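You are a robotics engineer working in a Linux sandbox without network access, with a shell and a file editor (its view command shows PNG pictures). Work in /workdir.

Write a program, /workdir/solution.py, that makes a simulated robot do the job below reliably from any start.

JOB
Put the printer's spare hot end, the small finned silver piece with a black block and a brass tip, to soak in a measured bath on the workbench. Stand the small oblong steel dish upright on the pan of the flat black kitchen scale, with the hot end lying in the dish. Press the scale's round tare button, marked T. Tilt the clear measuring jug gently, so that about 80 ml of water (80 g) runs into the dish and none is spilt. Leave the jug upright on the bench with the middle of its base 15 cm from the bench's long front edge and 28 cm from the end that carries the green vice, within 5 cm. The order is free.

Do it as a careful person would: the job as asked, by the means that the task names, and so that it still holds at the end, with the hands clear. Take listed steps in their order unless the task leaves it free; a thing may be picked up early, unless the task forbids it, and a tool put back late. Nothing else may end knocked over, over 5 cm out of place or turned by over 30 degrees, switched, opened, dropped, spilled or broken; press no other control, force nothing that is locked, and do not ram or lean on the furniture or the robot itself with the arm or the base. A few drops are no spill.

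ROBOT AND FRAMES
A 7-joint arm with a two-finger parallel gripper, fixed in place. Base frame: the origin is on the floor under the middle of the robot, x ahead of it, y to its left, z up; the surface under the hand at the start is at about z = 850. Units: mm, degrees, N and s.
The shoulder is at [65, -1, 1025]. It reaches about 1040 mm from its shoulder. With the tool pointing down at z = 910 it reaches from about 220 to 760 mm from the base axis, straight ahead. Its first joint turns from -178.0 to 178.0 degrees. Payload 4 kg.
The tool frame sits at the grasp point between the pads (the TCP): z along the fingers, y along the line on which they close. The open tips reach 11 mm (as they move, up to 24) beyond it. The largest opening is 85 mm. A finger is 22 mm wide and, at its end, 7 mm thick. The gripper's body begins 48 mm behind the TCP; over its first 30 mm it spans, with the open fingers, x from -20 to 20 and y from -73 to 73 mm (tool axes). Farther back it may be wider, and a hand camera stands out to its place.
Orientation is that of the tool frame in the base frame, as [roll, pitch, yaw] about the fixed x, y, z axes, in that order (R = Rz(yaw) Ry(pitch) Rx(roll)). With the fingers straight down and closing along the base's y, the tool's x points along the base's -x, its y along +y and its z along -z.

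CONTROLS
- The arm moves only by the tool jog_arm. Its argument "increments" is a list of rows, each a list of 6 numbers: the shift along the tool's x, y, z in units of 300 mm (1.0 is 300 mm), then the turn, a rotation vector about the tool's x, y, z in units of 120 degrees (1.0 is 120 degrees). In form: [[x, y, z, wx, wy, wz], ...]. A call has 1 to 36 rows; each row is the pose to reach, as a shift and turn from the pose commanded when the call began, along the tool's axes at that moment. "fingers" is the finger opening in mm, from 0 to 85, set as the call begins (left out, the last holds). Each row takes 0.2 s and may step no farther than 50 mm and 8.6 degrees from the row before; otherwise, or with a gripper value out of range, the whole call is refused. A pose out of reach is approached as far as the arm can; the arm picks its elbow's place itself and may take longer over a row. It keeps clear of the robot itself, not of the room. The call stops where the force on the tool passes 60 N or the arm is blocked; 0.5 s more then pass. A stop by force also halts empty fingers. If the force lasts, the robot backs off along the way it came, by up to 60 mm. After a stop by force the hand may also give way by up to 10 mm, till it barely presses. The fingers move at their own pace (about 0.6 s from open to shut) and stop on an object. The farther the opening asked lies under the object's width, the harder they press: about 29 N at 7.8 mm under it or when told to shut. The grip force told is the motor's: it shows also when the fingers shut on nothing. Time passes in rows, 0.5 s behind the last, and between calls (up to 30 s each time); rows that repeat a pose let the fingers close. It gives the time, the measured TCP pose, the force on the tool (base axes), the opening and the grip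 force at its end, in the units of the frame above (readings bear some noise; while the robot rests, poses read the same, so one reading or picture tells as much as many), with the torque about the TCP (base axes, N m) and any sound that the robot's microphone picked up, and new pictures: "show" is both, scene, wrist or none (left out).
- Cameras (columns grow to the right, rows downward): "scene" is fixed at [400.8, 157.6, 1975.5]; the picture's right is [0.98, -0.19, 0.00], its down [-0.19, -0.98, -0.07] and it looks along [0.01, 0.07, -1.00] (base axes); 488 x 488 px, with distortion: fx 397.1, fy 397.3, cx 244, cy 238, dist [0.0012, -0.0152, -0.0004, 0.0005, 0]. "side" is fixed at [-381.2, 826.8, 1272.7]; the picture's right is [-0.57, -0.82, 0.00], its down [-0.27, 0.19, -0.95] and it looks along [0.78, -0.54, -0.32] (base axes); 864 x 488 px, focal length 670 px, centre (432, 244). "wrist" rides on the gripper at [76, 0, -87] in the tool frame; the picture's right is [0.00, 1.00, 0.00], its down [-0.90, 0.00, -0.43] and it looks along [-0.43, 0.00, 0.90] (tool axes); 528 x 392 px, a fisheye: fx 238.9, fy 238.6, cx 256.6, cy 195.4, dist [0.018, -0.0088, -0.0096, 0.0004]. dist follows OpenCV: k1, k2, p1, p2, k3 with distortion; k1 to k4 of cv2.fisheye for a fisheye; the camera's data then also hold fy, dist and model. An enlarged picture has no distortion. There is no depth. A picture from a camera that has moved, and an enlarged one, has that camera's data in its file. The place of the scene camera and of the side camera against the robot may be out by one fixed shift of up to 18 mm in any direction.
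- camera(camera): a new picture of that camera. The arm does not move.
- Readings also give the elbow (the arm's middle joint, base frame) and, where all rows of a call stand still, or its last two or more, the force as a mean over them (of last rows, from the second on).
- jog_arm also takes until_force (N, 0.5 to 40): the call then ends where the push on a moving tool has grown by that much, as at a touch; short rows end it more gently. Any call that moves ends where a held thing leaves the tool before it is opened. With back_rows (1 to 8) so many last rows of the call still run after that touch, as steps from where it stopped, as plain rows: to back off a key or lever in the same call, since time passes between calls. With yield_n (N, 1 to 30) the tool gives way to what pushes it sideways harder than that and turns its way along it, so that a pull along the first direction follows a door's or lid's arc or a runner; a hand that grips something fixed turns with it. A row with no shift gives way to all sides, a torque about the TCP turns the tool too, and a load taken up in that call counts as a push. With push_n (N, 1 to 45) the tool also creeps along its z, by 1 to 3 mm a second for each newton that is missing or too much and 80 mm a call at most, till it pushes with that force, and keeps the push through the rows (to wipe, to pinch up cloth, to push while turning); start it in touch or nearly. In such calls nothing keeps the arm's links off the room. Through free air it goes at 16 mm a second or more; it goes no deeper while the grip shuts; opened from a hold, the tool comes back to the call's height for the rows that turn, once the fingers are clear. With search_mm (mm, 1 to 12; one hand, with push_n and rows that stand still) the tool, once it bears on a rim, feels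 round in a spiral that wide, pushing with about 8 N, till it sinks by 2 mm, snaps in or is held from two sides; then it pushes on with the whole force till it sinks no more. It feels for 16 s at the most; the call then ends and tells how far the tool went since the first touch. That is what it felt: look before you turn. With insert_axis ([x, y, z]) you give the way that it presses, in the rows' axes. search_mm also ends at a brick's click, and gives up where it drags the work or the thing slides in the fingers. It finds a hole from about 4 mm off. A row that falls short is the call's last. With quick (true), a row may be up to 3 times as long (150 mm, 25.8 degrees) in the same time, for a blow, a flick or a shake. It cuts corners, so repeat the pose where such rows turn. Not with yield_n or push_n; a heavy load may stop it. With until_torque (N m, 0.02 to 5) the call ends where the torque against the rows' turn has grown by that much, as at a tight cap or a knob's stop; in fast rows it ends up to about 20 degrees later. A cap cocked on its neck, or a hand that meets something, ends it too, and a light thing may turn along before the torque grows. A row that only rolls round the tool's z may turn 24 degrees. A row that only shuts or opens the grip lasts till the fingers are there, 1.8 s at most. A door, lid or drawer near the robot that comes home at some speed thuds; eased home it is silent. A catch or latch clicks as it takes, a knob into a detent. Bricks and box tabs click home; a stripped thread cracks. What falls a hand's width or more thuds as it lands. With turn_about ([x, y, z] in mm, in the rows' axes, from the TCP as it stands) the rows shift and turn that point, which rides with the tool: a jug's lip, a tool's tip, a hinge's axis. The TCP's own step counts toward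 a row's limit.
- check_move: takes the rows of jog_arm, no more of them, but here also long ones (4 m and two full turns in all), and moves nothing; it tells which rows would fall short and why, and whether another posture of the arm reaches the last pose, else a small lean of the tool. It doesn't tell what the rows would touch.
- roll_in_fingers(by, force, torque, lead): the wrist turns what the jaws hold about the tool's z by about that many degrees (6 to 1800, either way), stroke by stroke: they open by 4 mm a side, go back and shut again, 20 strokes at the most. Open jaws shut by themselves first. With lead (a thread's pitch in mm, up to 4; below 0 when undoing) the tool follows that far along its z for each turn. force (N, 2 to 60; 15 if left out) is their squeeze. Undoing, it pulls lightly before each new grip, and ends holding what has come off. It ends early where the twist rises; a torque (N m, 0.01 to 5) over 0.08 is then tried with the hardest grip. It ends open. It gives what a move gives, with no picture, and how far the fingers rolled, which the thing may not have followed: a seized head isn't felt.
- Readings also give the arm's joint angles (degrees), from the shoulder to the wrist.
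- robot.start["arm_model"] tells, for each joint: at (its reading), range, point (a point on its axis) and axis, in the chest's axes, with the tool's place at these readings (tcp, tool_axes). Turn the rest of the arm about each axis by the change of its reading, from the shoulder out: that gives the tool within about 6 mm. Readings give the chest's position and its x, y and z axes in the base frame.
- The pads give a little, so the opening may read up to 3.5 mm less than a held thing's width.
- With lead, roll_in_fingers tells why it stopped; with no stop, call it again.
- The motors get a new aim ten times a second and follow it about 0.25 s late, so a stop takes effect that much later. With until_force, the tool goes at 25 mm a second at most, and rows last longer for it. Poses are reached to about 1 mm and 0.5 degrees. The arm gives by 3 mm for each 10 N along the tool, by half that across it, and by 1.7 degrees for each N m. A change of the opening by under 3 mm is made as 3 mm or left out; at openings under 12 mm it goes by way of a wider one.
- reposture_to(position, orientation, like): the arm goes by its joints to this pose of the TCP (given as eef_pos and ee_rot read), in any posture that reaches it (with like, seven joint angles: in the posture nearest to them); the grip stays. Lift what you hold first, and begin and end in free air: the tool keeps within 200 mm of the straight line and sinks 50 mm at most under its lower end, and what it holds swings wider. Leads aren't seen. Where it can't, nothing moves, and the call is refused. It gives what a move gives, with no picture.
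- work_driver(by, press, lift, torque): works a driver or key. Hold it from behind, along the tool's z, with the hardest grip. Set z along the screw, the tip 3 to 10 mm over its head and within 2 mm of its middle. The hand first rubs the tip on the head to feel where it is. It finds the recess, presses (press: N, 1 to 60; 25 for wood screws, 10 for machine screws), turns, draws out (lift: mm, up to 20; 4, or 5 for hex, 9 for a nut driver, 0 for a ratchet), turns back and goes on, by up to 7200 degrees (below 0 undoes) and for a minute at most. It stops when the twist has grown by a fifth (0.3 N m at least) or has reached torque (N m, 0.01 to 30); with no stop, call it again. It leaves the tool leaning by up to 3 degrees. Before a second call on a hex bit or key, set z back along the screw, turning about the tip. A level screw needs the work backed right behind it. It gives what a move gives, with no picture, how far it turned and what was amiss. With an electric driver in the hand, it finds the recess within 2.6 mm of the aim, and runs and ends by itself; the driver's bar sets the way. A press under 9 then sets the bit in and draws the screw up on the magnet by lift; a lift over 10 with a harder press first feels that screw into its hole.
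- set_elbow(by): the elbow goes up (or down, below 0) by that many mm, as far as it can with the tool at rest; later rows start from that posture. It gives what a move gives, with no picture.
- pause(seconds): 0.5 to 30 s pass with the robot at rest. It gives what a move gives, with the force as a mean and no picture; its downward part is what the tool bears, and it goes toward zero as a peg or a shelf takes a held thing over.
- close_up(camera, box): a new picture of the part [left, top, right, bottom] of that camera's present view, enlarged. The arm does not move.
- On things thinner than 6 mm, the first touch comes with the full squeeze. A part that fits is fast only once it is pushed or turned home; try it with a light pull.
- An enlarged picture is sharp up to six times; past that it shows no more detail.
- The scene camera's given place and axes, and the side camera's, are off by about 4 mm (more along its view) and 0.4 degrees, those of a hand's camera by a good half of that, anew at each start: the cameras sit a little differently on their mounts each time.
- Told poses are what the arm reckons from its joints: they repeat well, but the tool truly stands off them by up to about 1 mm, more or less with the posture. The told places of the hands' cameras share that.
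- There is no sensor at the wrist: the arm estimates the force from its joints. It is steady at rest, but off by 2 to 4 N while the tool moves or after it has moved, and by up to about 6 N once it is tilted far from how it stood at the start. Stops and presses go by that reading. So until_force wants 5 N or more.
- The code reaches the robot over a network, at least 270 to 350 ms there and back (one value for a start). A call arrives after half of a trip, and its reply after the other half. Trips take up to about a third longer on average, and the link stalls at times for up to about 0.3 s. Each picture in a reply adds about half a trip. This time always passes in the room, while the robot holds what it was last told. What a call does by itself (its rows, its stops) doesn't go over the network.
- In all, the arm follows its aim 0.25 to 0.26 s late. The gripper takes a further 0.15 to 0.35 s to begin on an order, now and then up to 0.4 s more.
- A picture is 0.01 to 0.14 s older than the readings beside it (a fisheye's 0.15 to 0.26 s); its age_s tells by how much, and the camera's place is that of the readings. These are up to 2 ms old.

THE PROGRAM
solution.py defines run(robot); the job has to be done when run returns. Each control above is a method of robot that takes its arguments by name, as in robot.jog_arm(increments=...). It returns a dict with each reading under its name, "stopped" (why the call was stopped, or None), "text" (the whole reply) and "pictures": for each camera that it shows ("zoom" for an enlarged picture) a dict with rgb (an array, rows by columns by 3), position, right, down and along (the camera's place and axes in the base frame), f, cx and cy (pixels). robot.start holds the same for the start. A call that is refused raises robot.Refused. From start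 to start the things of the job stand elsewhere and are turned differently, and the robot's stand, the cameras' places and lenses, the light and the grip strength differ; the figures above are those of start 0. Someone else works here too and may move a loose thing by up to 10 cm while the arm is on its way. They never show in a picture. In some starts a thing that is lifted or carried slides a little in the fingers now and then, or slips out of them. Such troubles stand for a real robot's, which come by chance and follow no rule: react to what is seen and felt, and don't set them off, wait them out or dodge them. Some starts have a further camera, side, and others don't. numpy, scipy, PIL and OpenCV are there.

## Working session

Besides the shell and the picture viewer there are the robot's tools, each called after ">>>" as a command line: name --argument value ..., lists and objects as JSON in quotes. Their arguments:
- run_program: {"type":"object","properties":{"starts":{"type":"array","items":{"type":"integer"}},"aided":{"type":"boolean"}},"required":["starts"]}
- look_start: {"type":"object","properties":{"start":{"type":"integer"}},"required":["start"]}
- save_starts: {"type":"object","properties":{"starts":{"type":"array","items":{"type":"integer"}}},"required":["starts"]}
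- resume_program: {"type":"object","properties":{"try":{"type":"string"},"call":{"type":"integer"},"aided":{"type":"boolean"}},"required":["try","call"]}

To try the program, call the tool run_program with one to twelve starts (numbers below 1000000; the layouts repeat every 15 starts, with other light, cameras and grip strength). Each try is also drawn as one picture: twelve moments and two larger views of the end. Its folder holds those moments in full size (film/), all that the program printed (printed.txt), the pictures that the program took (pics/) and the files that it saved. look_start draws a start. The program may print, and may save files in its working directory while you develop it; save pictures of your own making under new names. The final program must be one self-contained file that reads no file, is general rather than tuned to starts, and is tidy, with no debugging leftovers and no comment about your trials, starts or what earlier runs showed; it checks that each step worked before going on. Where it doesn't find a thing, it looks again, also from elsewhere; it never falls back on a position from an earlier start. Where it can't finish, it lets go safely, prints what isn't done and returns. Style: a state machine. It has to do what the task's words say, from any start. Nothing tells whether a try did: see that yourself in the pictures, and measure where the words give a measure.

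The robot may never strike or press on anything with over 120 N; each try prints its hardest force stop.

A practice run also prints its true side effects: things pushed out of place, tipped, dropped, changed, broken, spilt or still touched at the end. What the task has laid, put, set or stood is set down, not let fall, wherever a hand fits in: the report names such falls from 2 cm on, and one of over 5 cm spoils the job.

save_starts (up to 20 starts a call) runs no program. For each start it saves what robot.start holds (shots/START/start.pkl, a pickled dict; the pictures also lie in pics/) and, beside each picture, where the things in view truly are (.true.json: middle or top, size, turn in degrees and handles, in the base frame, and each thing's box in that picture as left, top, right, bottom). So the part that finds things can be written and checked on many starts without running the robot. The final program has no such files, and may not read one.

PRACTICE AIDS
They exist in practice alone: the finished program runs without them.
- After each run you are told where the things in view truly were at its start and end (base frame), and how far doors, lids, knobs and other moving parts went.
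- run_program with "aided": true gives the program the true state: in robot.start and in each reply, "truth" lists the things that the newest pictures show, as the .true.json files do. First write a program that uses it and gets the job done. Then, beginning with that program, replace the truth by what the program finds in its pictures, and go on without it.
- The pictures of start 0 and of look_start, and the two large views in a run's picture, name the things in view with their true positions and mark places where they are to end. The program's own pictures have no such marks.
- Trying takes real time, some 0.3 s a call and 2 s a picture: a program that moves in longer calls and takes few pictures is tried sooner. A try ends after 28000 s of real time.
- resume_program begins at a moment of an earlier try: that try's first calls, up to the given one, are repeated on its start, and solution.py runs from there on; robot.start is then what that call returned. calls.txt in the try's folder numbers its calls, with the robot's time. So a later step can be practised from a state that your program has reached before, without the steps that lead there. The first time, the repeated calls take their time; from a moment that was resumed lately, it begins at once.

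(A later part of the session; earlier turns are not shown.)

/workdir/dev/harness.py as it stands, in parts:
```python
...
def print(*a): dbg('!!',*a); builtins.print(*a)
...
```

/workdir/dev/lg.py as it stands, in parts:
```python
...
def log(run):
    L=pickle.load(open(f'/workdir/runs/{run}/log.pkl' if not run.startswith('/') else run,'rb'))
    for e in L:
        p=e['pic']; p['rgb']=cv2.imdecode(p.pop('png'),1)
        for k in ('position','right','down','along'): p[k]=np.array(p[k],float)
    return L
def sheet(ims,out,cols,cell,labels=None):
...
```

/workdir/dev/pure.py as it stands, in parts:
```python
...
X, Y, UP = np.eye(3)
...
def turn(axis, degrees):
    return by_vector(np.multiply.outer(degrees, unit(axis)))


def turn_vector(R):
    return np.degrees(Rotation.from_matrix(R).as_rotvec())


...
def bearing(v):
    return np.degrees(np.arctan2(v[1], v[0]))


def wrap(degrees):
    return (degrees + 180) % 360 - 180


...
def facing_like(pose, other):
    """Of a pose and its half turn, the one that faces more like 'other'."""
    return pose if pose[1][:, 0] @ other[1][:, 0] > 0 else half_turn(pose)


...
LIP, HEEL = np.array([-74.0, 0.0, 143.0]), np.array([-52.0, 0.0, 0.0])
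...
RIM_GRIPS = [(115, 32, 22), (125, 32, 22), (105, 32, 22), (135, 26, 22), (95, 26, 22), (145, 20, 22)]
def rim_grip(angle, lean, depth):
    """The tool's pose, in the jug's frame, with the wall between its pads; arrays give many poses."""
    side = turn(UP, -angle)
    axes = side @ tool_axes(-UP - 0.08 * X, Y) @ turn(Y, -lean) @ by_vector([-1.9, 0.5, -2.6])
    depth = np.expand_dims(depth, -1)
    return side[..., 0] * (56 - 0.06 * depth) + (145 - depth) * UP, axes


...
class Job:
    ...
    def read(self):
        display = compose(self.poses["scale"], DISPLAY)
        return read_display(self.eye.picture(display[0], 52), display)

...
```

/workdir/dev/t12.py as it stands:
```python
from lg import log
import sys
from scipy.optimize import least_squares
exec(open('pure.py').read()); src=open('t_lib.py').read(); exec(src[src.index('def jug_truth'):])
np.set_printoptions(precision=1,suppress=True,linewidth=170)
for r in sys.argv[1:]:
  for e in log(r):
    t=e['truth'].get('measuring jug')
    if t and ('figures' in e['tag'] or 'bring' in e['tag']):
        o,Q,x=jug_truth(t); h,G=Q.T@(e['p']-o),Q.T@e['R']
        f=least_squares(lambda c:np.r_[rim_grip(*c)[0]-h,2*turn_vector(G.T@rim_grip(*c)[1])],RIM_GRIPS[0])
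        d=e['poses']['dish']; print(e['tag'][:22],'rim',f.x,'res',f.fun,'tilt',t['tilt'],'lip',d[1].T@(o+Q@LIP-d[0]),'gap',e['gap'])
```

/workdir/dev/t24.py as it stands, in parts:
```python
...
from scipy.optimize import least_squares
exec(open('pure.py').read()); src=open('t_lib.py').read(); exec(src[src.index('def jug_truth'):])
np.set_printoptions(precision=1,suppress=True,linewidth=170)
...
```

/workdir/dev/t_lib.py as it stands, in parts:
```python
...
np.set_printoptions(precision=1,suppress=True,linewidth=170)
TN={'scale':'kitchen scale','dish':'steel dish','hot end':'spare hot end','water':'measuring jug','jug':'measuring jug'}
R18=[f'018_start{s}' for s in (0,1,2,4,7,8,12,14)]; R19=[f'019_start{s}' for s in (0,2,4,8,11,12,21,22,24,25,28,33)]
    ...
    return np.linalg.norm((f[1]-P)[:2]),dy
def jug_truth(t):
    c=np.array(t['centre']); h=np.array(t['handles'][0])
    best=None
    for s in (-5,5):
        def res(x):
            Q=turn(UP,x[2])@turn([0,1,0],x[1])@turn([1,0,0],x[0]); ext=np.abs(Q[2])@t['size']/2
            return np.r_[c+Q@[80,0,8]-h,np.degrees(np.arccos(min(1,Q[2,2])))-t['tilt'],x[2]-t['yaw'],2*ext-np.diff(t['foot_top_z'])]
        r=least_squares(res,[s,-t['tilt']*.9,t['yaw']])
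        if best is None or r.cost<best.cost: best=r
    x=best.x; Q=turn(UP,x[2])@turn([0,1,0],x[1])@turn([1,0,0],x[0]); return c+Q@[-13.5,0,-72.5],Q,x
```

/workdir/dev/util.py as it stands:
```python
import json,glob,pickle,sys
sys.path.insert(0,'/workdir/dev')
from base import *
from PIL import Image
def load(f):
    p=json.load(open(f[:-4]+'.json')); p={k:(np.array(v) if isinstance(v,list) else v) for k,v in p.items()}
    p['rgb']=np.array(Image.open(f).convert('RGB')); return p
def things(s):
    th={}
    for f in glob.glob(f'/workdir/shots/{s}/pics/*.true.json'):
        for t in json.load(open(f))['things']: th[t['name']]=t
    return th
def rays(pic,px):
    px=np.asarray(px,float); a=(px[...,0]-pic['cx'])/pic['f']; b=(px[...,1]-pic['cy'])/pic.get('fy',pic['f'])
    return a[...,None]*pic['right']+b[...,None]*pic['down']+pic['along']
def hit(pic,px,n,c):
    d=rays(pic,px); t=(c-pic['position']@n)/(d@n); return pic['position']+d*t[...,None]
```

View /workdir/dev/m0.png

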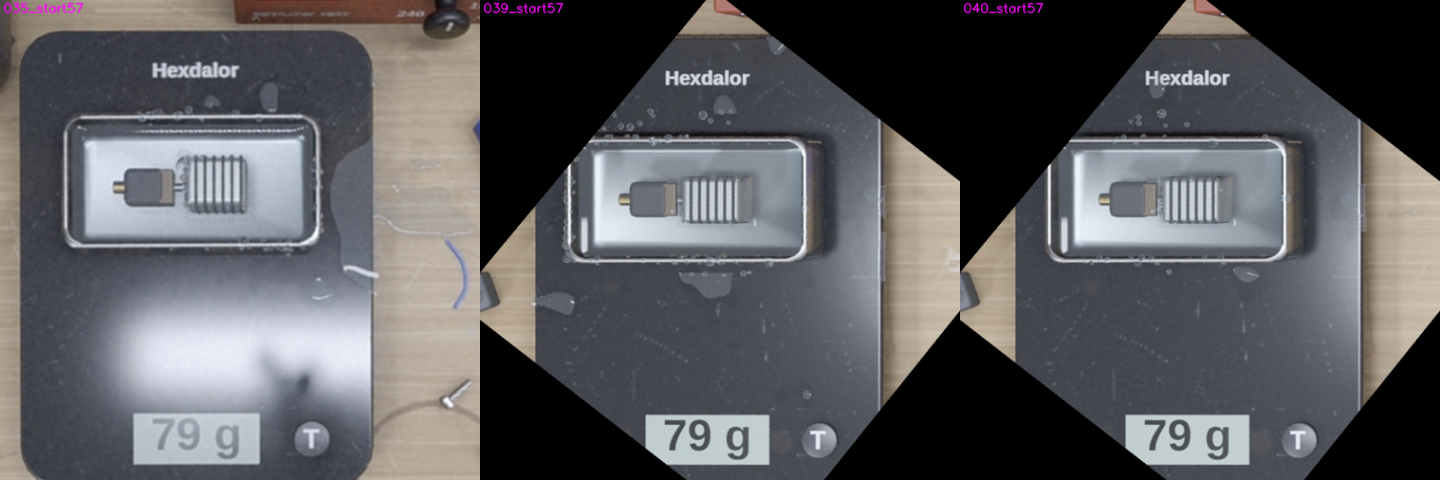

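```bash
cd /workdir/dev; cat > t27.py <<'E'
from lg import log
import sys,glob
from scipy.optimize import least_squares
exec(open('pure.py').read()); src=open('t_lib.py').read(); exec(src[src.index('def jug_truth'):])
np.set_printoptions(precision=1,suppress=True,linewidth=170)
for d in sum([sorted(glob.glob('/workdir/runs/'+a+'*')) for a in sys.argv[1:]],[]):
  r=d.split('/')[-1]; D=None; out=[]
  for e in log(r):
    t=e['truth'].get('measuring jug'); D=e['truth'].get('steel dish',D)
    if t and D and t['tilt']>20 and 'dish' in (e['poses'] or {}):
        o,Q,x=jug_truth(t); de=e['poses']['dish']; dt=facing_like((np.array(D['centre'])-14*UP,turn(UP,D['yaw'])),de)
        h,G=Q.T@(e['p']-o),Q.T@e['R']
        f=least_squares(lambda c:np.r_[rim_grip(*c)[0]-h,2*turn_vector(G.T@rim_grip(*c)[1])],RIM_GRIPS[0])
        ax=dt[1].T@Q[:,2]
        out.append(' '.join(map(str,[r,e['tag'][:24].ljust(24),'tilt',t['tilt'],'lip',dt[1].T@(o+Q@LIP-dt[0]),'dish err',(dt[1].T@(de[0]-dt[0]))[:2],'low %.0f swing %.0f'%(wrap(bearing(-Q[2])-180),-wrap(bearing(ax)-180)),'rim',f.x,f.fun[3:]/2,'gap',e['gap']])))
  seen=None
  for o in out[-2:]: print(o)
E
python3 t27.py 035 029 027 038 039 040 | awk '{k=$1} {print}' | cut -c1-200
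```

```text
035_start53 92 pour/steady_reading/r tilt 35 lip [ -6.5  -9.5 118.7] dish err [ 1.5 -3.1] low -2 swing 1 rim [120.   26.1  21.9] [ 0.2  0.  -1. ] gap 6.1
035_start53 93 pour/steady_reading/r tilt 34 lip [ -6.3 -11.5 120.4] dish err [ 1.5 -3.1] low 2 swing -5 rim [120.   24.5  20.1] [ 2.   0.1 -1.4] gap 6.1
035_start54 83 pour/steady_reading/r tilt 34 lip [ -4.4   3.3 117.6] dish err [1.5 0.9] low -1 swing 3 rim [119.5  24.7  11.3] [-0.2  0.  -0.8] gap 6.1
035_start54 84 pour/steady_reading/r tilt 34 lip [ -4.4   2.5 117.6] dish err [1.5 0.9] low -0 swing 2 rim [119.7  24.7  10.2] [ 0.3  0.1 -1.2] gap 6.1
035_start55 96 pour/steady_reading/r tilt 41 lip [ -6.7  -5.7 103.3] dish err [0.4 0.7] low 2 swing 2 rim [119.9  21.6  19.3] [ 3.7  0.2 -1.8] gap 5.6
035_start55 97 pour/steady_reading/r tilt 41 lip [ -6.7  -5.7 103.3] dish err [0.4 0.7] low 2 swing 2 rim [119.9  21.5  19.2] [ 3.6  0.2 -1.7] gap 5.6
035_start56 96 pour/steady_reading/r tilt 41 lip [ -4.2   5.6 100.6] dish err [2.2 2.4] low -0 swing 9 rim [117.9  25.   19.5] [-0.3  0.  -0.7] gap 5.9
035_start56 97 pour/steady_reading/r tilt 41 lip [ -4.2   5.6 100.6] dish err [2.2 2.4] low -0 swing 9 rim [118.   25.   19.5] [-0.3  0.  -0.7] gap 5.9
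035_start57 83 pour/steady_reading/r tilt 31 lip [ -5.2   3.3 126.8] dish err [-1.3  3.4] low 3 swing -3 rim [116.1  29.8  21.5] [ 0.9  0.1 -0.7] gap 7.2
035_start57 84 pour/steady_reading/r tilt 31 lip [ -5.8   1.8 127.1] dish err [-1.3  3.4] low 3 swing -3 rim [116.5  29.5  21.6] [ 1.2  0.1 -0.8] gap 7.2
035_start58 123 pour/steady_reading/ tilt 31 lip [  4.2  13.2 126.6] dish err [4.8 4.3] low 4 swing 1 rim [117.7  24.7  19.5] [ 0.3  0.  -1. ] gap 6.1
035_start58 124 pour/steady_reading/ tilt 31 lip [  4.2  12.3 126.9] dish err [4.8 4.3] low 4 swing 0 rim [118.1  24.4  19.6] [ 0.4  0.1 -1. ] gap 6.1
035_start63 89 pour/steady_reading/r tilt 35 lip [-14.2 -25.4 116.4] dish err [-4.  -1.4] low 7 swing -13 rim [123.8  23.4  16.8] [ 8.   0.5 -2.8] gap 6.8
035_start63 90 pour/steady_reading/r tilt 35 lip [-15.3 -11.9 115.4] dish err [-4.  -1.4] low -7 swing 4 rim [121.8  28.7  22.8] [-0.1  0.  -0.6] gap 6.8
035_start64 80 pour/steady_reading/r tilt 32 lip [ -5.9   2.7 127.7] dish err [-0.3 -1.3] low -3 swing 6 rim [114.8  31.6  24.8] [-2.3 -0.1  1.1] gap 7.6
035_start64 81 pour/steady_reading/r tilt 32 lip [ -6.7  -4.8 128.1] dish err [-0.3 -1.3] low 3 swing -3 rim [115.9  29.6  21.5] [ 1.3  0.1 -0.6] gap 7.6
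035_start66 97 pour/steady_reading/r tilt 39 lip [ -7.   -6.  104.1] dish err [ 1.3 -2.4] low -6 swing 6 rim [124.5  26.4  21. ] [-0.3  0.  -1.5] gap 8.0
035_start66 98 pour/steady_reading/r tilt 39 lip [ -7.   -6.  104.1] dish err [ 1.3 -2.4] low -6 swing 6 rim [124.5  26.4  21.4] [-0.3  0.  -1.5] gap 8.0
029_start2 129 pour/steady_reading/ tilt 42 lip [-10.8   1.1 102.4] dish err [-4.8  3.4] low -3 swing 8 rim [118.9  24.   22.3] [ 0.3  0.  -0.8] gap 5.5
029_start2 130 pour/steady_reading/ tilt 42 lip [-11.4   2.5 102.9] dish err [-4.8  3.4] low -3 swing 9 rim [118.6  23.9  23.2] [-0.1  0.  -0.7] gap 5.5
029_start44 115 pour/steady_reading/ tilt 41 lip [ -3.5   5.9 102.6] dish err [0.1 2.1] low 1 swing 8 rim [118.5  23.   21.3] [-0.1  0.  -0.8] gap 5.7
029_start44 116 pour/steady_reading/ tilt 41 lip [ -3.5   5.9 102.6] dish err [0.1 2.1] low 1 swing 8 rim [118.6  22.9  21.5] [-0.1  0.  -0.8] gap 5.7
029_start45 104 pour/steady_reading/ tilt 39 lip [ -5.6   2.4 109.7] dish err [0.4 2.8] low -3 swing 9 rim [120.   26.3  24.5] [-0.7 -0.  -0.5] gap 5.9
029_start45 105 pour/steady_reading/ tilt 39 lip [ -5.6   2.4 109.7] dish err [0.4 2.8] low -3 swing 9 rim [120.   26.3  24.6] [-0.6 -0.  -0.4] gap 5.9
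029_start47 103 pour/steady_reading/ tilt 35 lip [ -6.    2.7 114.2] dish err [0.2 1.6] low -1 swing 2 rim [121.4  24.8  20.7] [ 0.1  0.  -1.3] gap 6.8
029_start47 104 pour/steady_reading/ tilt 35 lip [ -6.    1.9 114.2] dish err [0.2 1.6] low -0 swing 1 rim [121.5  24.5  19.6] [ 0.6  0.1 -1.5] gap 6.8
029_start49 96 pour/steady_reading/r tilt 31 lip [-10.5  -8.7 126.9] dish err [-3.6 -1.2] low -4 swing -1 rim [122.3  29.4  22.3] [ 0.4  0.  -0.9] gap 6.8
029_start49 97 pour/steady_reading/r tilt 31 lip [-10.5  -7.9 126.9] dish err [-3.6 -1.2] low -5 swing -0 rim [122.3  29.7  22.9] [-0.1  0.  -0.6] gap 6.8
027_start22 98 pour/steady_reading/r tilt 40 lip [  2.2   2.3 106.3] dish err [-2.4  1.3] low 1 swing 5 rim [116.9  26.8  19.3] [ 0.9  0.1 -1. ] gap 6.3
027_start22 99 pour/steady_reading/r tilt 40 lip [  2.2   2.3 106.3] dish err [-2.4  1.3] low 1 swing 5 rim [116.9  26.7  19.4] [ 0.9  0.1 -0.9] gap 6.3
027_start25 152 pour/steady_reading/ tilt 39 lip [ -8.8 -31.9  97.9] dish err [-0.2 -4.1] low 8 swing -15 rim [127.3  15.5   5.1] [10.5  0.6 -2.6] gap 7.2
027_start25 153 pour/steady_reading/ tilt 39 lip [-10.8 -16.7  97.3] dish err [-0.2 -4.1] low -8 swing 5 rim [125.2  23.3  13.5] [ 0.1  0.1 -1.7] gap 7.2
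027_start31 104 pour/steady_reading/ tilt 40 lip [  0.8   0.9 106.7] dish err [0.3 3.5] low 1 swing 6 rim [114.   29.3  21.1] [ 0.9  0.1 -0.8] gap 7.0
027_start31 105 pour/steady_reading/ tilt 40 lip [  0.8   0.9 106.7] dish err [0.3 3.5] low 1 swing 6 rim [114.   29.2  21.2] [ 0.9  0.1 -0.8] gap 7.0
027_start36 123 pour/steady_reading/ tilt 35 lip [  4.1  -6.  113.2] dish err [0.7 0.5] low 4 swing -7 rim [125.4  21.8  17. ] [ 4.3  0.3 -2.9] gap 8.0
027_start36 124 pour/steady_reading/ tilt 35 lip [  4.2  -6.4 113.9] dish err [0.7 0.5] low 4 swing -7 rim [125.5  21.4  16.8] [ 4.4  0.3 -2.7] gap 8.0
027_start41 80 pour/steady_reading/r tilt 41 lip [ -0.1   0.2 106.9] dish err [-2.5  5. ] low 2 swing 4 rim [115.9  29.2  21.4] [ 2.3  0.1 -1.3] gap 7.6
027_start41 81 pour/steady_reading/r tilt 41 lip [  0.8   1.5 106.8] dish err [-2.5  5. ] low -1 swing 7 rim [116.4  30.7  21.9] [ 0.7  0.1 -0.6] gap 7.6
027_start42 96 pour/steady_reading/r tilt 38 lip [ -1.2  -3.1 110.4] dish err [-3.6  0.5] low -3 swing 5 rim [120.6  27.2  21.2] [ 0.7  0.1 -1. ] gap 6.4
027_start42 97 pour/steady_reading/r tilt 38 lip [ -1.2  -3.1 110.4] dish err [-3.6  0.5] low -3 swing 5 rim [120.6  27.2  21.2] [ 0.7  0.1 -1. ] gap 6.4
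027_start44 170 inspect/weigh/read   tilt 86 lip [ 119.9 -111.3   74.1] dish err [-0.3  2.1] low -116 swing 116 rim [ 87.  215.1  79.1] [-83.3  -3.8   1.5] gap 0.0
027_start44 171 inspect/weigh/read   tilt 86 lip [ 119.9 -111.3   74.1] dish err [-0.3  2.1] low -116 swing 116 rim [ 87.  215.1  79.1] [-83.3  -3.8   1.5] gap 0.0
038_start58 24                       tilt 28 lip [  0.7   6.6 131.9] dish err [4.8 4.3] low 5 swing -4 rim [118.5  24.2  19.5] [ 0.5  0.1 -1. ] gap 6.1
038_start58 25 read                  tilt 28 lip [  0.7   6.6 131.9] dish err [4.8 4.3] low 5 swing -4 rim [118.5  24.2  19.5] [ 0.5  0.1 -1. ] gap 6.1
039_start57 32 pour/steady_reading/r tilt 31 lip [-27.5  -0.7 154.9] dish err [-1.3  3.4] low 2 swing -4 rim [116.8  29.5  21.1] [ 1.5  0.1 -0.8] gap 7.6
039_start57 33                       tilt 31 lip [-27.7   0.9 154.5] dish err [-1.3  3.4] low -1 swing -1 rim [116.9  30.3  22.3] [ 0.2  0.  -0.3] gap 7.6
040_start57 12 steady_reading/read   tilt 31 lip [ -5.    0.1 129.5] dish err [-1.3  3.4] low 1 swing -3 rim [115.8  30.5  20.7] [ 1.6  0.1 -1. ] gap 7.6
040_start57 13                       tilt 31 lip [ -5.    0.1 129.5] dish err [-1.3  3.4] low 1 swing -3 rim [115.8  30.5  20.7] [ 1.6  0.1 -1. ] gap 7.6
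```

View /workdir/runs/035_start65/film.png

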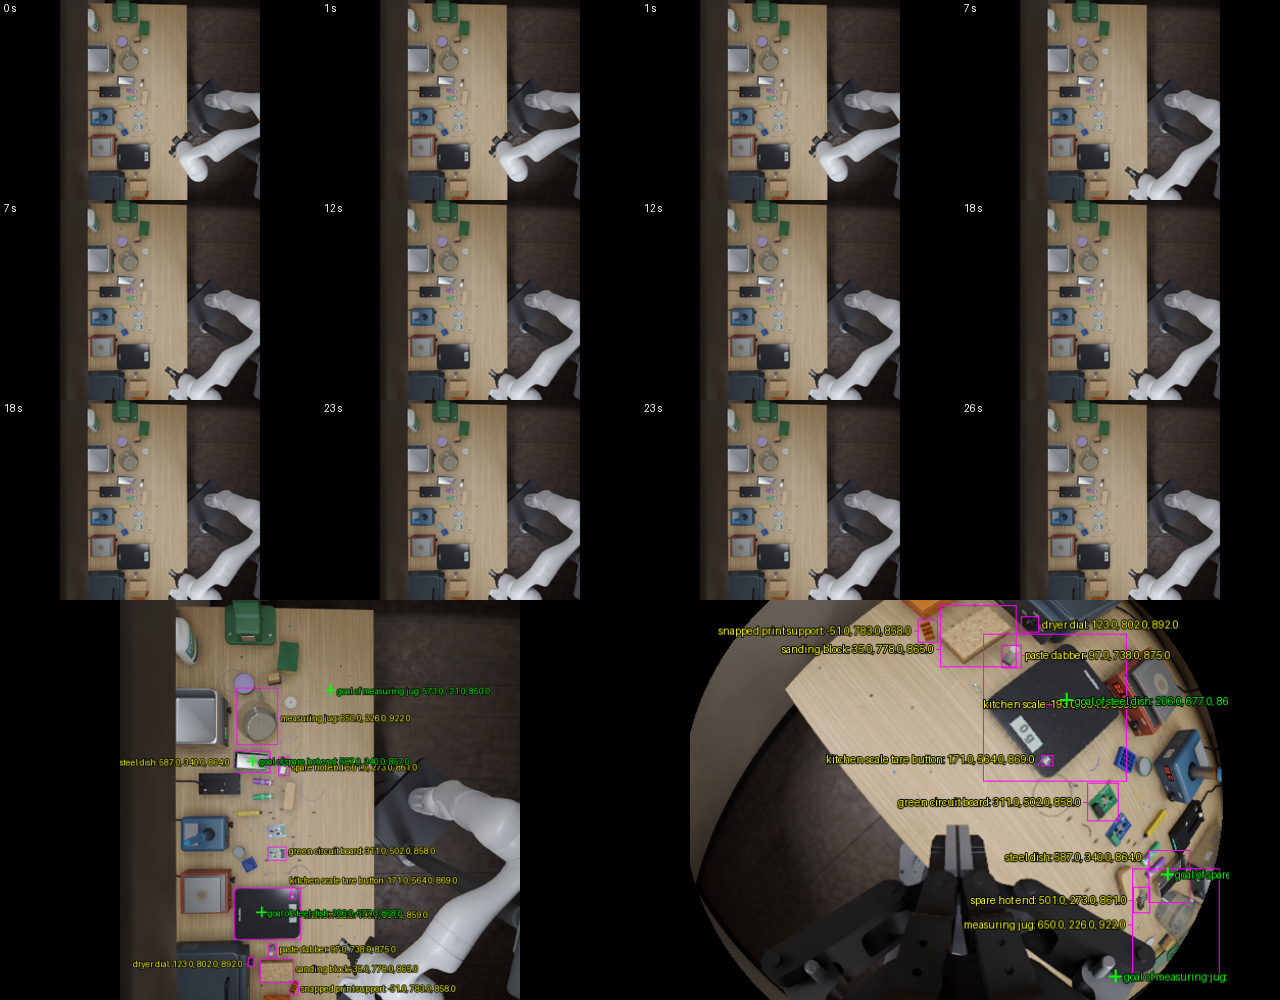

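```bash
cd /workdir/runs; for r in 030_start53 031_start53 032_start53 029_start53; do echo "--- $r"; head -c 2500 $r/printed.txt; done; ls 035_start65/pics 035_start65/film; for r in 035*; do grep -m2 -E "^==" $r/out.txt | cut -c1-130; sed -n 3p $r/calls.txt; done
```

```text
--- 030_start53
[ -22.5  373.3 1154.7] [163.5, -8.8, 52.4, 94.1, 9.6, 73.7, -8.7]
[ -72.6  358.5 1154. ] 0.0
refused it found no way there; nothing moved
refused it found no way there; nothing moved
--- 031_start53
[ -22.5  373.3 1154.7] [163.5, -8.8, 52.4, 94.1, 9.6, 73.7, -8.7]
refused it found no way there; nothing moved
refused it found no way there; nothing moved
ok [ 234.2  463.7 1154.3] [69.2, 12.0, 0.1, 75.7, -0.2, 74.6, 0.8] 189.8
--- 032_start53
[ -22.5  373.3 1154.7] [163.5, -8.8, 52.4, 94.1, 9.6, 73.7, -8.7]
[ -72.6  358.5 1154. ] would fall short: row 1 (row 1: the arm would meet the robot's body; short by 51.0 mm and 8.0 degrees; no clear posture reaches the last pose from here; it does with the tool turned by [-5.0, 13.0, 5.0] degrees about the base axes)
[ 234.3  464.3 1153.5] [68.1, 12.1, -1.2, 75.7, -0.2, 74.5, 0.6]
[ -72.6  358.5 1154. ] would fall short: row 1 (row 1: the arm would meet the robot's body; short by 23.0 mm and 3.0 degrees; no clear posture reaches the last pose from here; it does with the tool turned by [6.0, 13.0, 3.0] degrees about the base axes)
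[  21.9  492.1 1154. ] every row is in reach
[-112.   461.2 1154. ] every row is in reach
[-218.4  404.7 1154. ] every row is in reach
True [  21.4  491.5 1153.6] [83.9, 12.5, -14.1, 75.7, 4.4, 74.8, -2.4] 193.4
True [-111.6  460.3 1155. ] [78.1, 16.0, -44.6, 75.1, 13.9, 75.9, -10.2] 195.8
--- 029_start53
fetch hot end: the hand did not get where it was sent (out of reach)
fetch hot end: the hand did not get where it was sent (out of reach)
fetch hot end: the hand did not get where it was sent (out of reach)
recover: the hand did not get where it was sent (out of reach)
recover: the hand did not get where it was sent (out of reach)
recover: the hand did not get where it was sent (out of reach)
recover: the hand did not get where it was sent (out of reach)
recover: the hand did not get where it was sent (out of reach)
recover: the hand did not get where it was sent (out of reach)
recover: the hand did not get where it was sent (out of reach)
recover: the hand did not get where it was sent (out of reach)
recover: the hand did not get where it was sent (out of reach)
recover: the hand did not get where it was sent (out of reach)
recover: the hand did not get where it was sent (out of reach)
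recover: the hand did not get where it was sent (out of reach)
give up: the hand did not get where it was sent (out of reach)
Not done: the hot end is not lying in the dish; the scale is not tared; the dish does not hold about 80 g of water; the jug is not standing at its place.
035_start65/film:
00_0s.png
01_1s.png
02_1s.png
03_7s.png
04_7s.png
05_12s.png
06_12s.png
07_18s.png
08_18s.png
09_23s.png
10_23s.png
11_26s.png

035_start65/pics:
000_scene.json
000_scene.png
000_side.json
000_side.png
000_wrist.json
000_wrist.png
001_wrist.json
001_wrist.png
002_scene.json
002_scene.png
== survey t=0 cpu=1 [ 374.7   38.8 1155.3] gap 85.1 q [114. -27.  70.  88.  26. 101. 139.]
== inspect t=26 cpu=3 [  17.6  491.7 1155.2] gap 0.0 q [ 65.  15. -41.  75.  13.  75.  -9.]
3 9.5 s reposture_to
== survey t=0 cpu=1 [ 253.7  278.1 1131. ] gap 85.3 q [ 54.   3.  -1.  87.   0.  89. 125.]
== inspect t=20 cpu=3 [ 557.3  -43.  1155. ] gap 0.0 q [14. 12. 25. 76. -7. 75.  6.]
3 6.4 s jog_arm
== survey t=0 cpu=0 [ 457.2   49.3 1121.2] gap 85.1 q [133. -30.  93.  81.  30.  96. 144.]
== inspect t=26 cpu=4 [  22.6  492.9 1154.8] gap 0.0 q [ 65.  15. -40.  75.  13.  76.  -9.]
3 10.1 s reposture_to
== survey t=0 cpu=1 [ 376.    26.8 1201.7] gap 85.2 q [115. -26.  71.  78.  26. 109. 143.]
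== inspect t=25 cpu=3 [  22.6  492.1 1154.7] gap 0.0 q [ 64.  16. -42.  75.  13.  75.  -9.]
3 9.7 s reposture_to
== survey t=0 cpu=1 [ 379.2  260.1 1139.6] gap 85.3 q [ 37.  14.  -3.  74.   1.  93. 140.]
== inspect t=25 cpu=4 [  21.1  490.9 1153.2] gap 0.0 q [ 66.  15. -40.  76.  12.  75.  -9.]
3 9.7 s reposture_to
== survey t=0 cpu=1 [ 123.   355.7 1162. ] gap 85.1 q [ 81.   6.   2.  78.  -0.  95. 100.]
== inspect t=23 cpu=3 [ 557.   -43.9 1153.1] gap 0.0 q [ 25.  14.  42.  76. -13.  76.  11.]
3 7.5 s reposture_to
== survey t=0 cpu=1 [ 170.2  335.5 1155.6] gap 85.1 q [ 71.   5.  -1.  81.   0.  94. 108.]
== inspect t=21 cpu=3 [ 557.7  -38.7 1155.4] gap 0.0 q [11. 12. 21. 76. -6. 75.  5.]
3 6.8 s jog_arm
== survey t=0 cpu=1 [ 267.3  264.9 1125.7] gap 85.2 q [ 51.   3.  -1.  89.   0.  88. 128.]
== inspect t=19 cpu=4 [ 557.   -42.7 1154.7] gap 0.0 q [10. 12. 20. 76. -6. 75.  5.]
3 6.4 s jog_arm
== survey t=0 cpu=1 [ 123.6  355.2 1122.6] gap 85.1 q [ 79.   6.  -0.  86.   0.  88. 100.]
== recover t=8 cpu=1 [  21.8  492.4 1154. ] gap 45.2 q [ 79.  13. -20.  75.   6.  75.  -4.]
3 7.0 s jog_arm
== survey t=0 cpu=1 [ 343.5  153.7 1170.2] gap 85.3 q [ 15.   2. -14.  82.   0.  96. 151.]
== inspect t=26 cpu=3 [  21.6  491.1 1154.7] gap 0.0 q [ 65.  15. -40.  75.  12.  75.  -9.]
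3 10.1 s reposture_to
```

```bash
cd /workdir/dev; python3 -c "
from lg import *
import json
ims=[]
for r,c in (('035_start65','scene'),('035_start53','scene'),('035_start57','scene'),('035_start58','side'),('035_start53','side'),('035_start57','side')):
    im=cv2.imread('../runs/%s/pics/000_%s.png'%(r,c))[...,::-1]; ims.append(255*(im/255.)**0.6); d=json.load(open('../runs/%s/pics/000_%s.json'%(r,c))); print(r,c,d['position'],d['right'],d['down'],d['along'],d['f'],d['cx'],d['cy'])
sheet(ims,'m0.png',3,640)"
```

```text
035_start65 scene [381.5, 284.9, 1981.0] [-0.7063, -0.7066, 0.0422] [-0.7072, 0.707, 0.0004] [-0.0302, -0.0296, -0.9991] 404.9 244.0 238.0
035_start53 scene [128.2, 406.9, 1933.7] [-0.595, -0.8038, 0.0] [-0.7647, 0.5661, -0.3078] [0.2474, -0.1831, -0.9515] 413.4 244.0 238.0
035_start57 scene [528.1, 398.5, 1956.5] [-0.1253, 0.9921, 0.0] [0.9874, 0.1247, -0.0976] [-0.0969, -0.0122, -0.9952] 469.1 244.0 238.0
035_start58 side [-321.1, 905.8, 1268.0] [-0.6669, -0.7451, 0.0] [-0.2429, 0.2174, -0.9454] [0.7044, -0.6305, -0.326] 670.4 432.0 244.0
035_start53 side [632.9, -644.1, 1305.3] [0.9835, 0.181, 0.0] [0.061, -0.3314, -0.9415] [-0.1704, 0.926, -0.3369] 670.4 432.0 244.0
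035_start57 side [560.6, -600.2, 1262.7] [0.9834, 0.1813, 0.0] [0.0515, -0.2794, -0.9588] [-0.1738, 0.9429, -0.2841] 670.4 432.0 244.0
```

View /workdir/dev/m0.png

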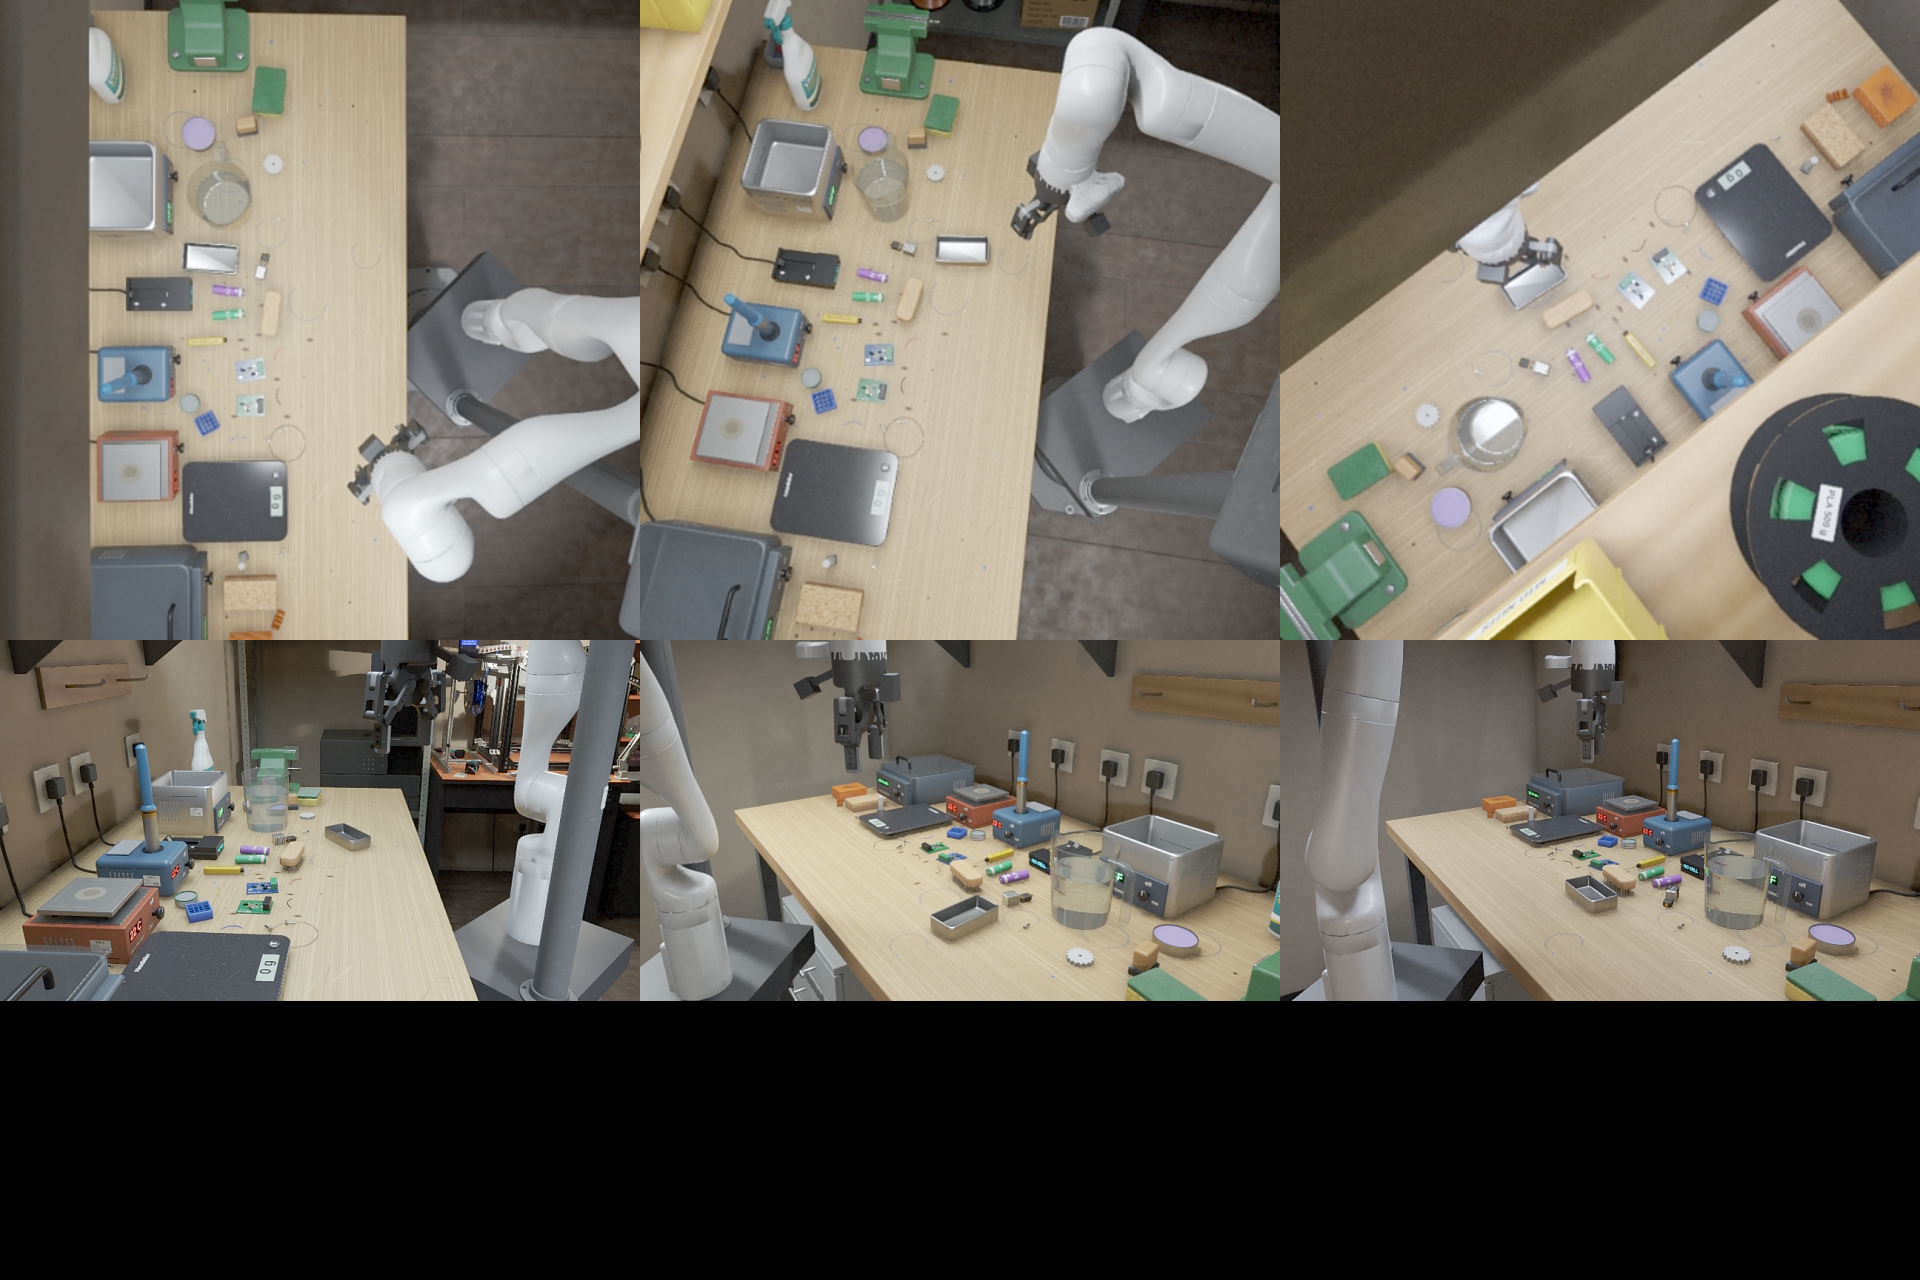

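```bash
cd /workdir/dev; for r in 035_start63 035_start66 029_start49 035_start58 035_start56 035_start64; do echo "== $r"; grep -E "locate jug" ../runs/$r/out.txt | sed -n 2p | cut -c1-100; python3 t12.py $r | awk '{printf "%s:", $1; for(i=4;i<=8;i++) if($i=="res") break; else printf " %s",$i; printf " |"} END{print ""}' | cut -c1-420; grep track_jug ../runs/$r/out.txt | sed 's/.*track_jug (array//; s/, array/ /' | tr -d ' ' | awk -F')' '{printf "%s ",$1; s=$2} END{print s}' | cut -c1-420; grep -E "read #.*tilt [0-9]" ../runs/$r/out.txt | awk '{if($9!=p) printf "%s@%s ",$9,$5; p=$9} END{print ""}'; done
```

```text
== 035_start63
    #31 look_for locate jug 0.78 [712.8 240.1 850. ] -45 off 3 err [-3.7  2.8] 0
32: [121.3 30.8 21.6] |33: [121.4 30.5 22.8] |34: [121.1 30.4 23. ] |35: [121. 30.6 20.2] |36: [121.3 30.5 22.1] |37: [121. 30.5 22.1] |38: [121. 30.3 22.5] |39: [121.2 30.6 21.9] |40: [121.8 30.3 21.6] |41: [121.8 30.4 21. ] |91: [122.1 30. 24.2] |92: [121.8 28.9 22.7] |93: [121.5 29. 22. ] |94: [121.9 29. 23.3] |
([113.,33.5,20.5] ([114.,33.,21.] ([114.,33.,19.5] ([114.,33.5,20.] ([113.,33.5,20.] ([114.,33.,20.5] ([115.,32.5,21.] ([114.,32.5,20.] ([116.,30.5,21.] ([115.,30.5,21.] ([115.,30.5,21.5] ([114.,31.,22.] ([-2.,-6.,2.]
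7.2@22.5 6.8@24.5 
== 035_start66
    #32 look_for locate jug 0.74 [715.2 235.1 850. ] -47 off 6 err [-2.  -1.5] -1
33: [118.8 31.2 22.8] |34: [118.7 29. 21.1] |35: [118.5 29.1 20.6] |36: [118.6 29. 20.7] |37: [119.1 29.1 21.7] |38: [119. 29. 22.4] |39: [118.9 29.3 21.8] |40: [119.6 28.1 18.1] |41: [120.6 28.3 22.8] |42: [120.6 28.5 23.2] |69: [123.9 26.8 22.2] |99: [120.8 26.1 20.9] |100: [120.8 26.3 22.2] |101: [121.1 26.4 21.1] |102: [120.6 25.9 23. ] |
([113.,33.,19.] ([113.,33.,19.] ([113.,33.,18.5] ([111.,34.,19.5] ([111.,33.5,18.5] ([111.,33.,19.] ([111.,33.,18.] ([117.,28.5,22.5] ([120.,25.5,25.] ([118.,25.5,23.] ([118.,26.,21.5] ([118.,25.5,23.5] ([118.,26.,22.5] ([-7.,-2.,5.]
6.9@18.5 6.4@26.5 6.9@41.5 8.0@39.6 
== 029_start49
    #46 recognise locate jug 0.77 [751.8 203.7 850. ] -47 off 5 err [-3.5  3.3] 0
47: [121.8 30.4 22.7] |48: [121.2 30.3 23.2] |49: [121.7 30.7 23.1] |50: [121.7 30. 24.1] |51: [121.6 30.5 23.1] |52: [121.7 30.2 25. ] |53: [121.9 30.7 23.9] |54: [121.7 30.3 22. ] |55: [121.7 30.1 21.5] |56: [122.3 27.8 20.3] |98: [121.9 29.5 24.4] |99: [121.8 30.7 23.4] |100: [122. 29.5 22.2] |101: [121.6 29.5 22.7] |
([116.,31.,23.5] ([115.,32.,21.5] ([114.,31.5,22.] ([115.,31.5,22.] ([115.,31.5,23.] ([115.,32.,22.] ([116.,31.5,22.] ([116.,31.5,23.] ([116.,30.5,22.] ([116.,31.,22.] ([115.,31.,21.5] ([115.,31.,21.5] ([-2.,-7.,6.]
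7.2@22.5 6.8@25.5 
== 035_start58
    #51 look_for locate jug 0.70 [687.8 192.7 850. ] -48 off 10 err [ 5.1 -0.8] 0
52: [110. 31.8 21.2] |53: [114.3 33.1 -7.3] |54: [114.3 33.1 -6.4] |55: [113.9 30.8 -11.9] |56: [113.7 33.4 -6.8] |57: [114.9 29.2 -14. ] |64: [110. 31.7 22.9] |65: [109.9 32.3 23.4] |66: [111.6 39.5 -7.7] |67: [111.8 36. -10.1] |75: [112.6 31.6 23. ] |76: [114.7 29.8 21.3] |77: [114.7 29.6 21.6] |78: [114.8 29.2 19.8] |79: [115.1 29.1 19.9] |80: [115.4 29.7 21.8] |81: [115.5 28.7 19.8] |82: [115. 28.7 19.6] |91: [11
([106.,43.,-2.5] ([106.,43.,-2.5] ([106.,43.,-2.5] ([114.,39.,21.] ([114.,39.,21.] ([114.,31.5,22.5] ([112.,43.,-3.5] ([112.,43.,-3.5] ([114.,30.5,20.5] ([115.,29.5,21.] ([116.,29.5,20.5] ([116.,29.5,21.] ([117.,28.5,21.] ([119.,28.5,22.] ([122.,24.,24.] ([120.,24.,22.5] ([122.,24.,23.5] ([122.,24.,23.] ([123.,20.5,6.] ([123.,20.5,6.] ([-6.,5.,6.]
6.8@22.5 6.1@24.2 
== 035_start56
    #32 look_for locate jug 0.77 [679.9 199.2 850. ] -45 off 1 err [3.4 1.5] 0
33: [113. 31.4 22.7] |34: [112.9 31.4 23.3] |35: [113.1 30.9 23.1] |36: [114.4 29.9 22.6] |37: [116. 27.8 18.4] |38: [116.5 26.7 18.4] |39: [115.9 27.8 18.3] |40: [116.7 27.6 17.2] |41: [116.5 28.1 18. ] |42: [116.7 27.1 18.3] |98: [118.1 25. 20.6] |99: [118. 25.1 20.1] |100: [118.3 23.7 17.7] |101: [118.7 23.4 18.1] |
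([115.,32.,23.] ([114.,32.,22.] ([116.,28.5,22.5] ([120.,27.,23.] ([117.,27.5,21.5] ([118.,26.5,23.] ([118.,27.,21.5] ([118.,27.,22.] ([120.,24.,23.5] ([120.,24.,24.] ([122.,23.5,25.5] ([121.,23.5,24.] ([-3.,4.,4.]
6.5@22.5 5.9@48.3 
== 035_start64
    #32 look_for locate jug 0.71 [751.7 198.8 850. ] -46 off 6 err [-0.6 -2.3] 1
33: [114.4 31.2 21.3] |34: [115. 31.3 21.1] |35: [114.8 31.3 22.2] |36: [114.8 31.1 21.8] |37: [114.9 31.6 23.2] |38: [114.8 31.3 23.2] |39: [114.9 31. 22.9] |40: [114.6 30.8 22.1] |41: [114.8 32.1 23.7] |42: [114.8 32.5 23.6] |82: [114.7 30.2 23.8] |83: [115.2 30.4 22.6] |84: [114.8 30.1 21.4] |85: [115.4 30.4 23.2] |
([115.,32.5,21.5] ([114.,32.5,21.5] ([114.,32.,22.] ([114.,32.,22.] ([115.,32.,23.] ([114.,32.,22.5] ([115.,32.,23.] ([115.,32.,22.] ([115.,31.,22.5] ([116.,31.,23.] ([115.,31.,20.5] ([115.,31.5,22.] ([-6.,1.,4.]
7.6@22.4 
```

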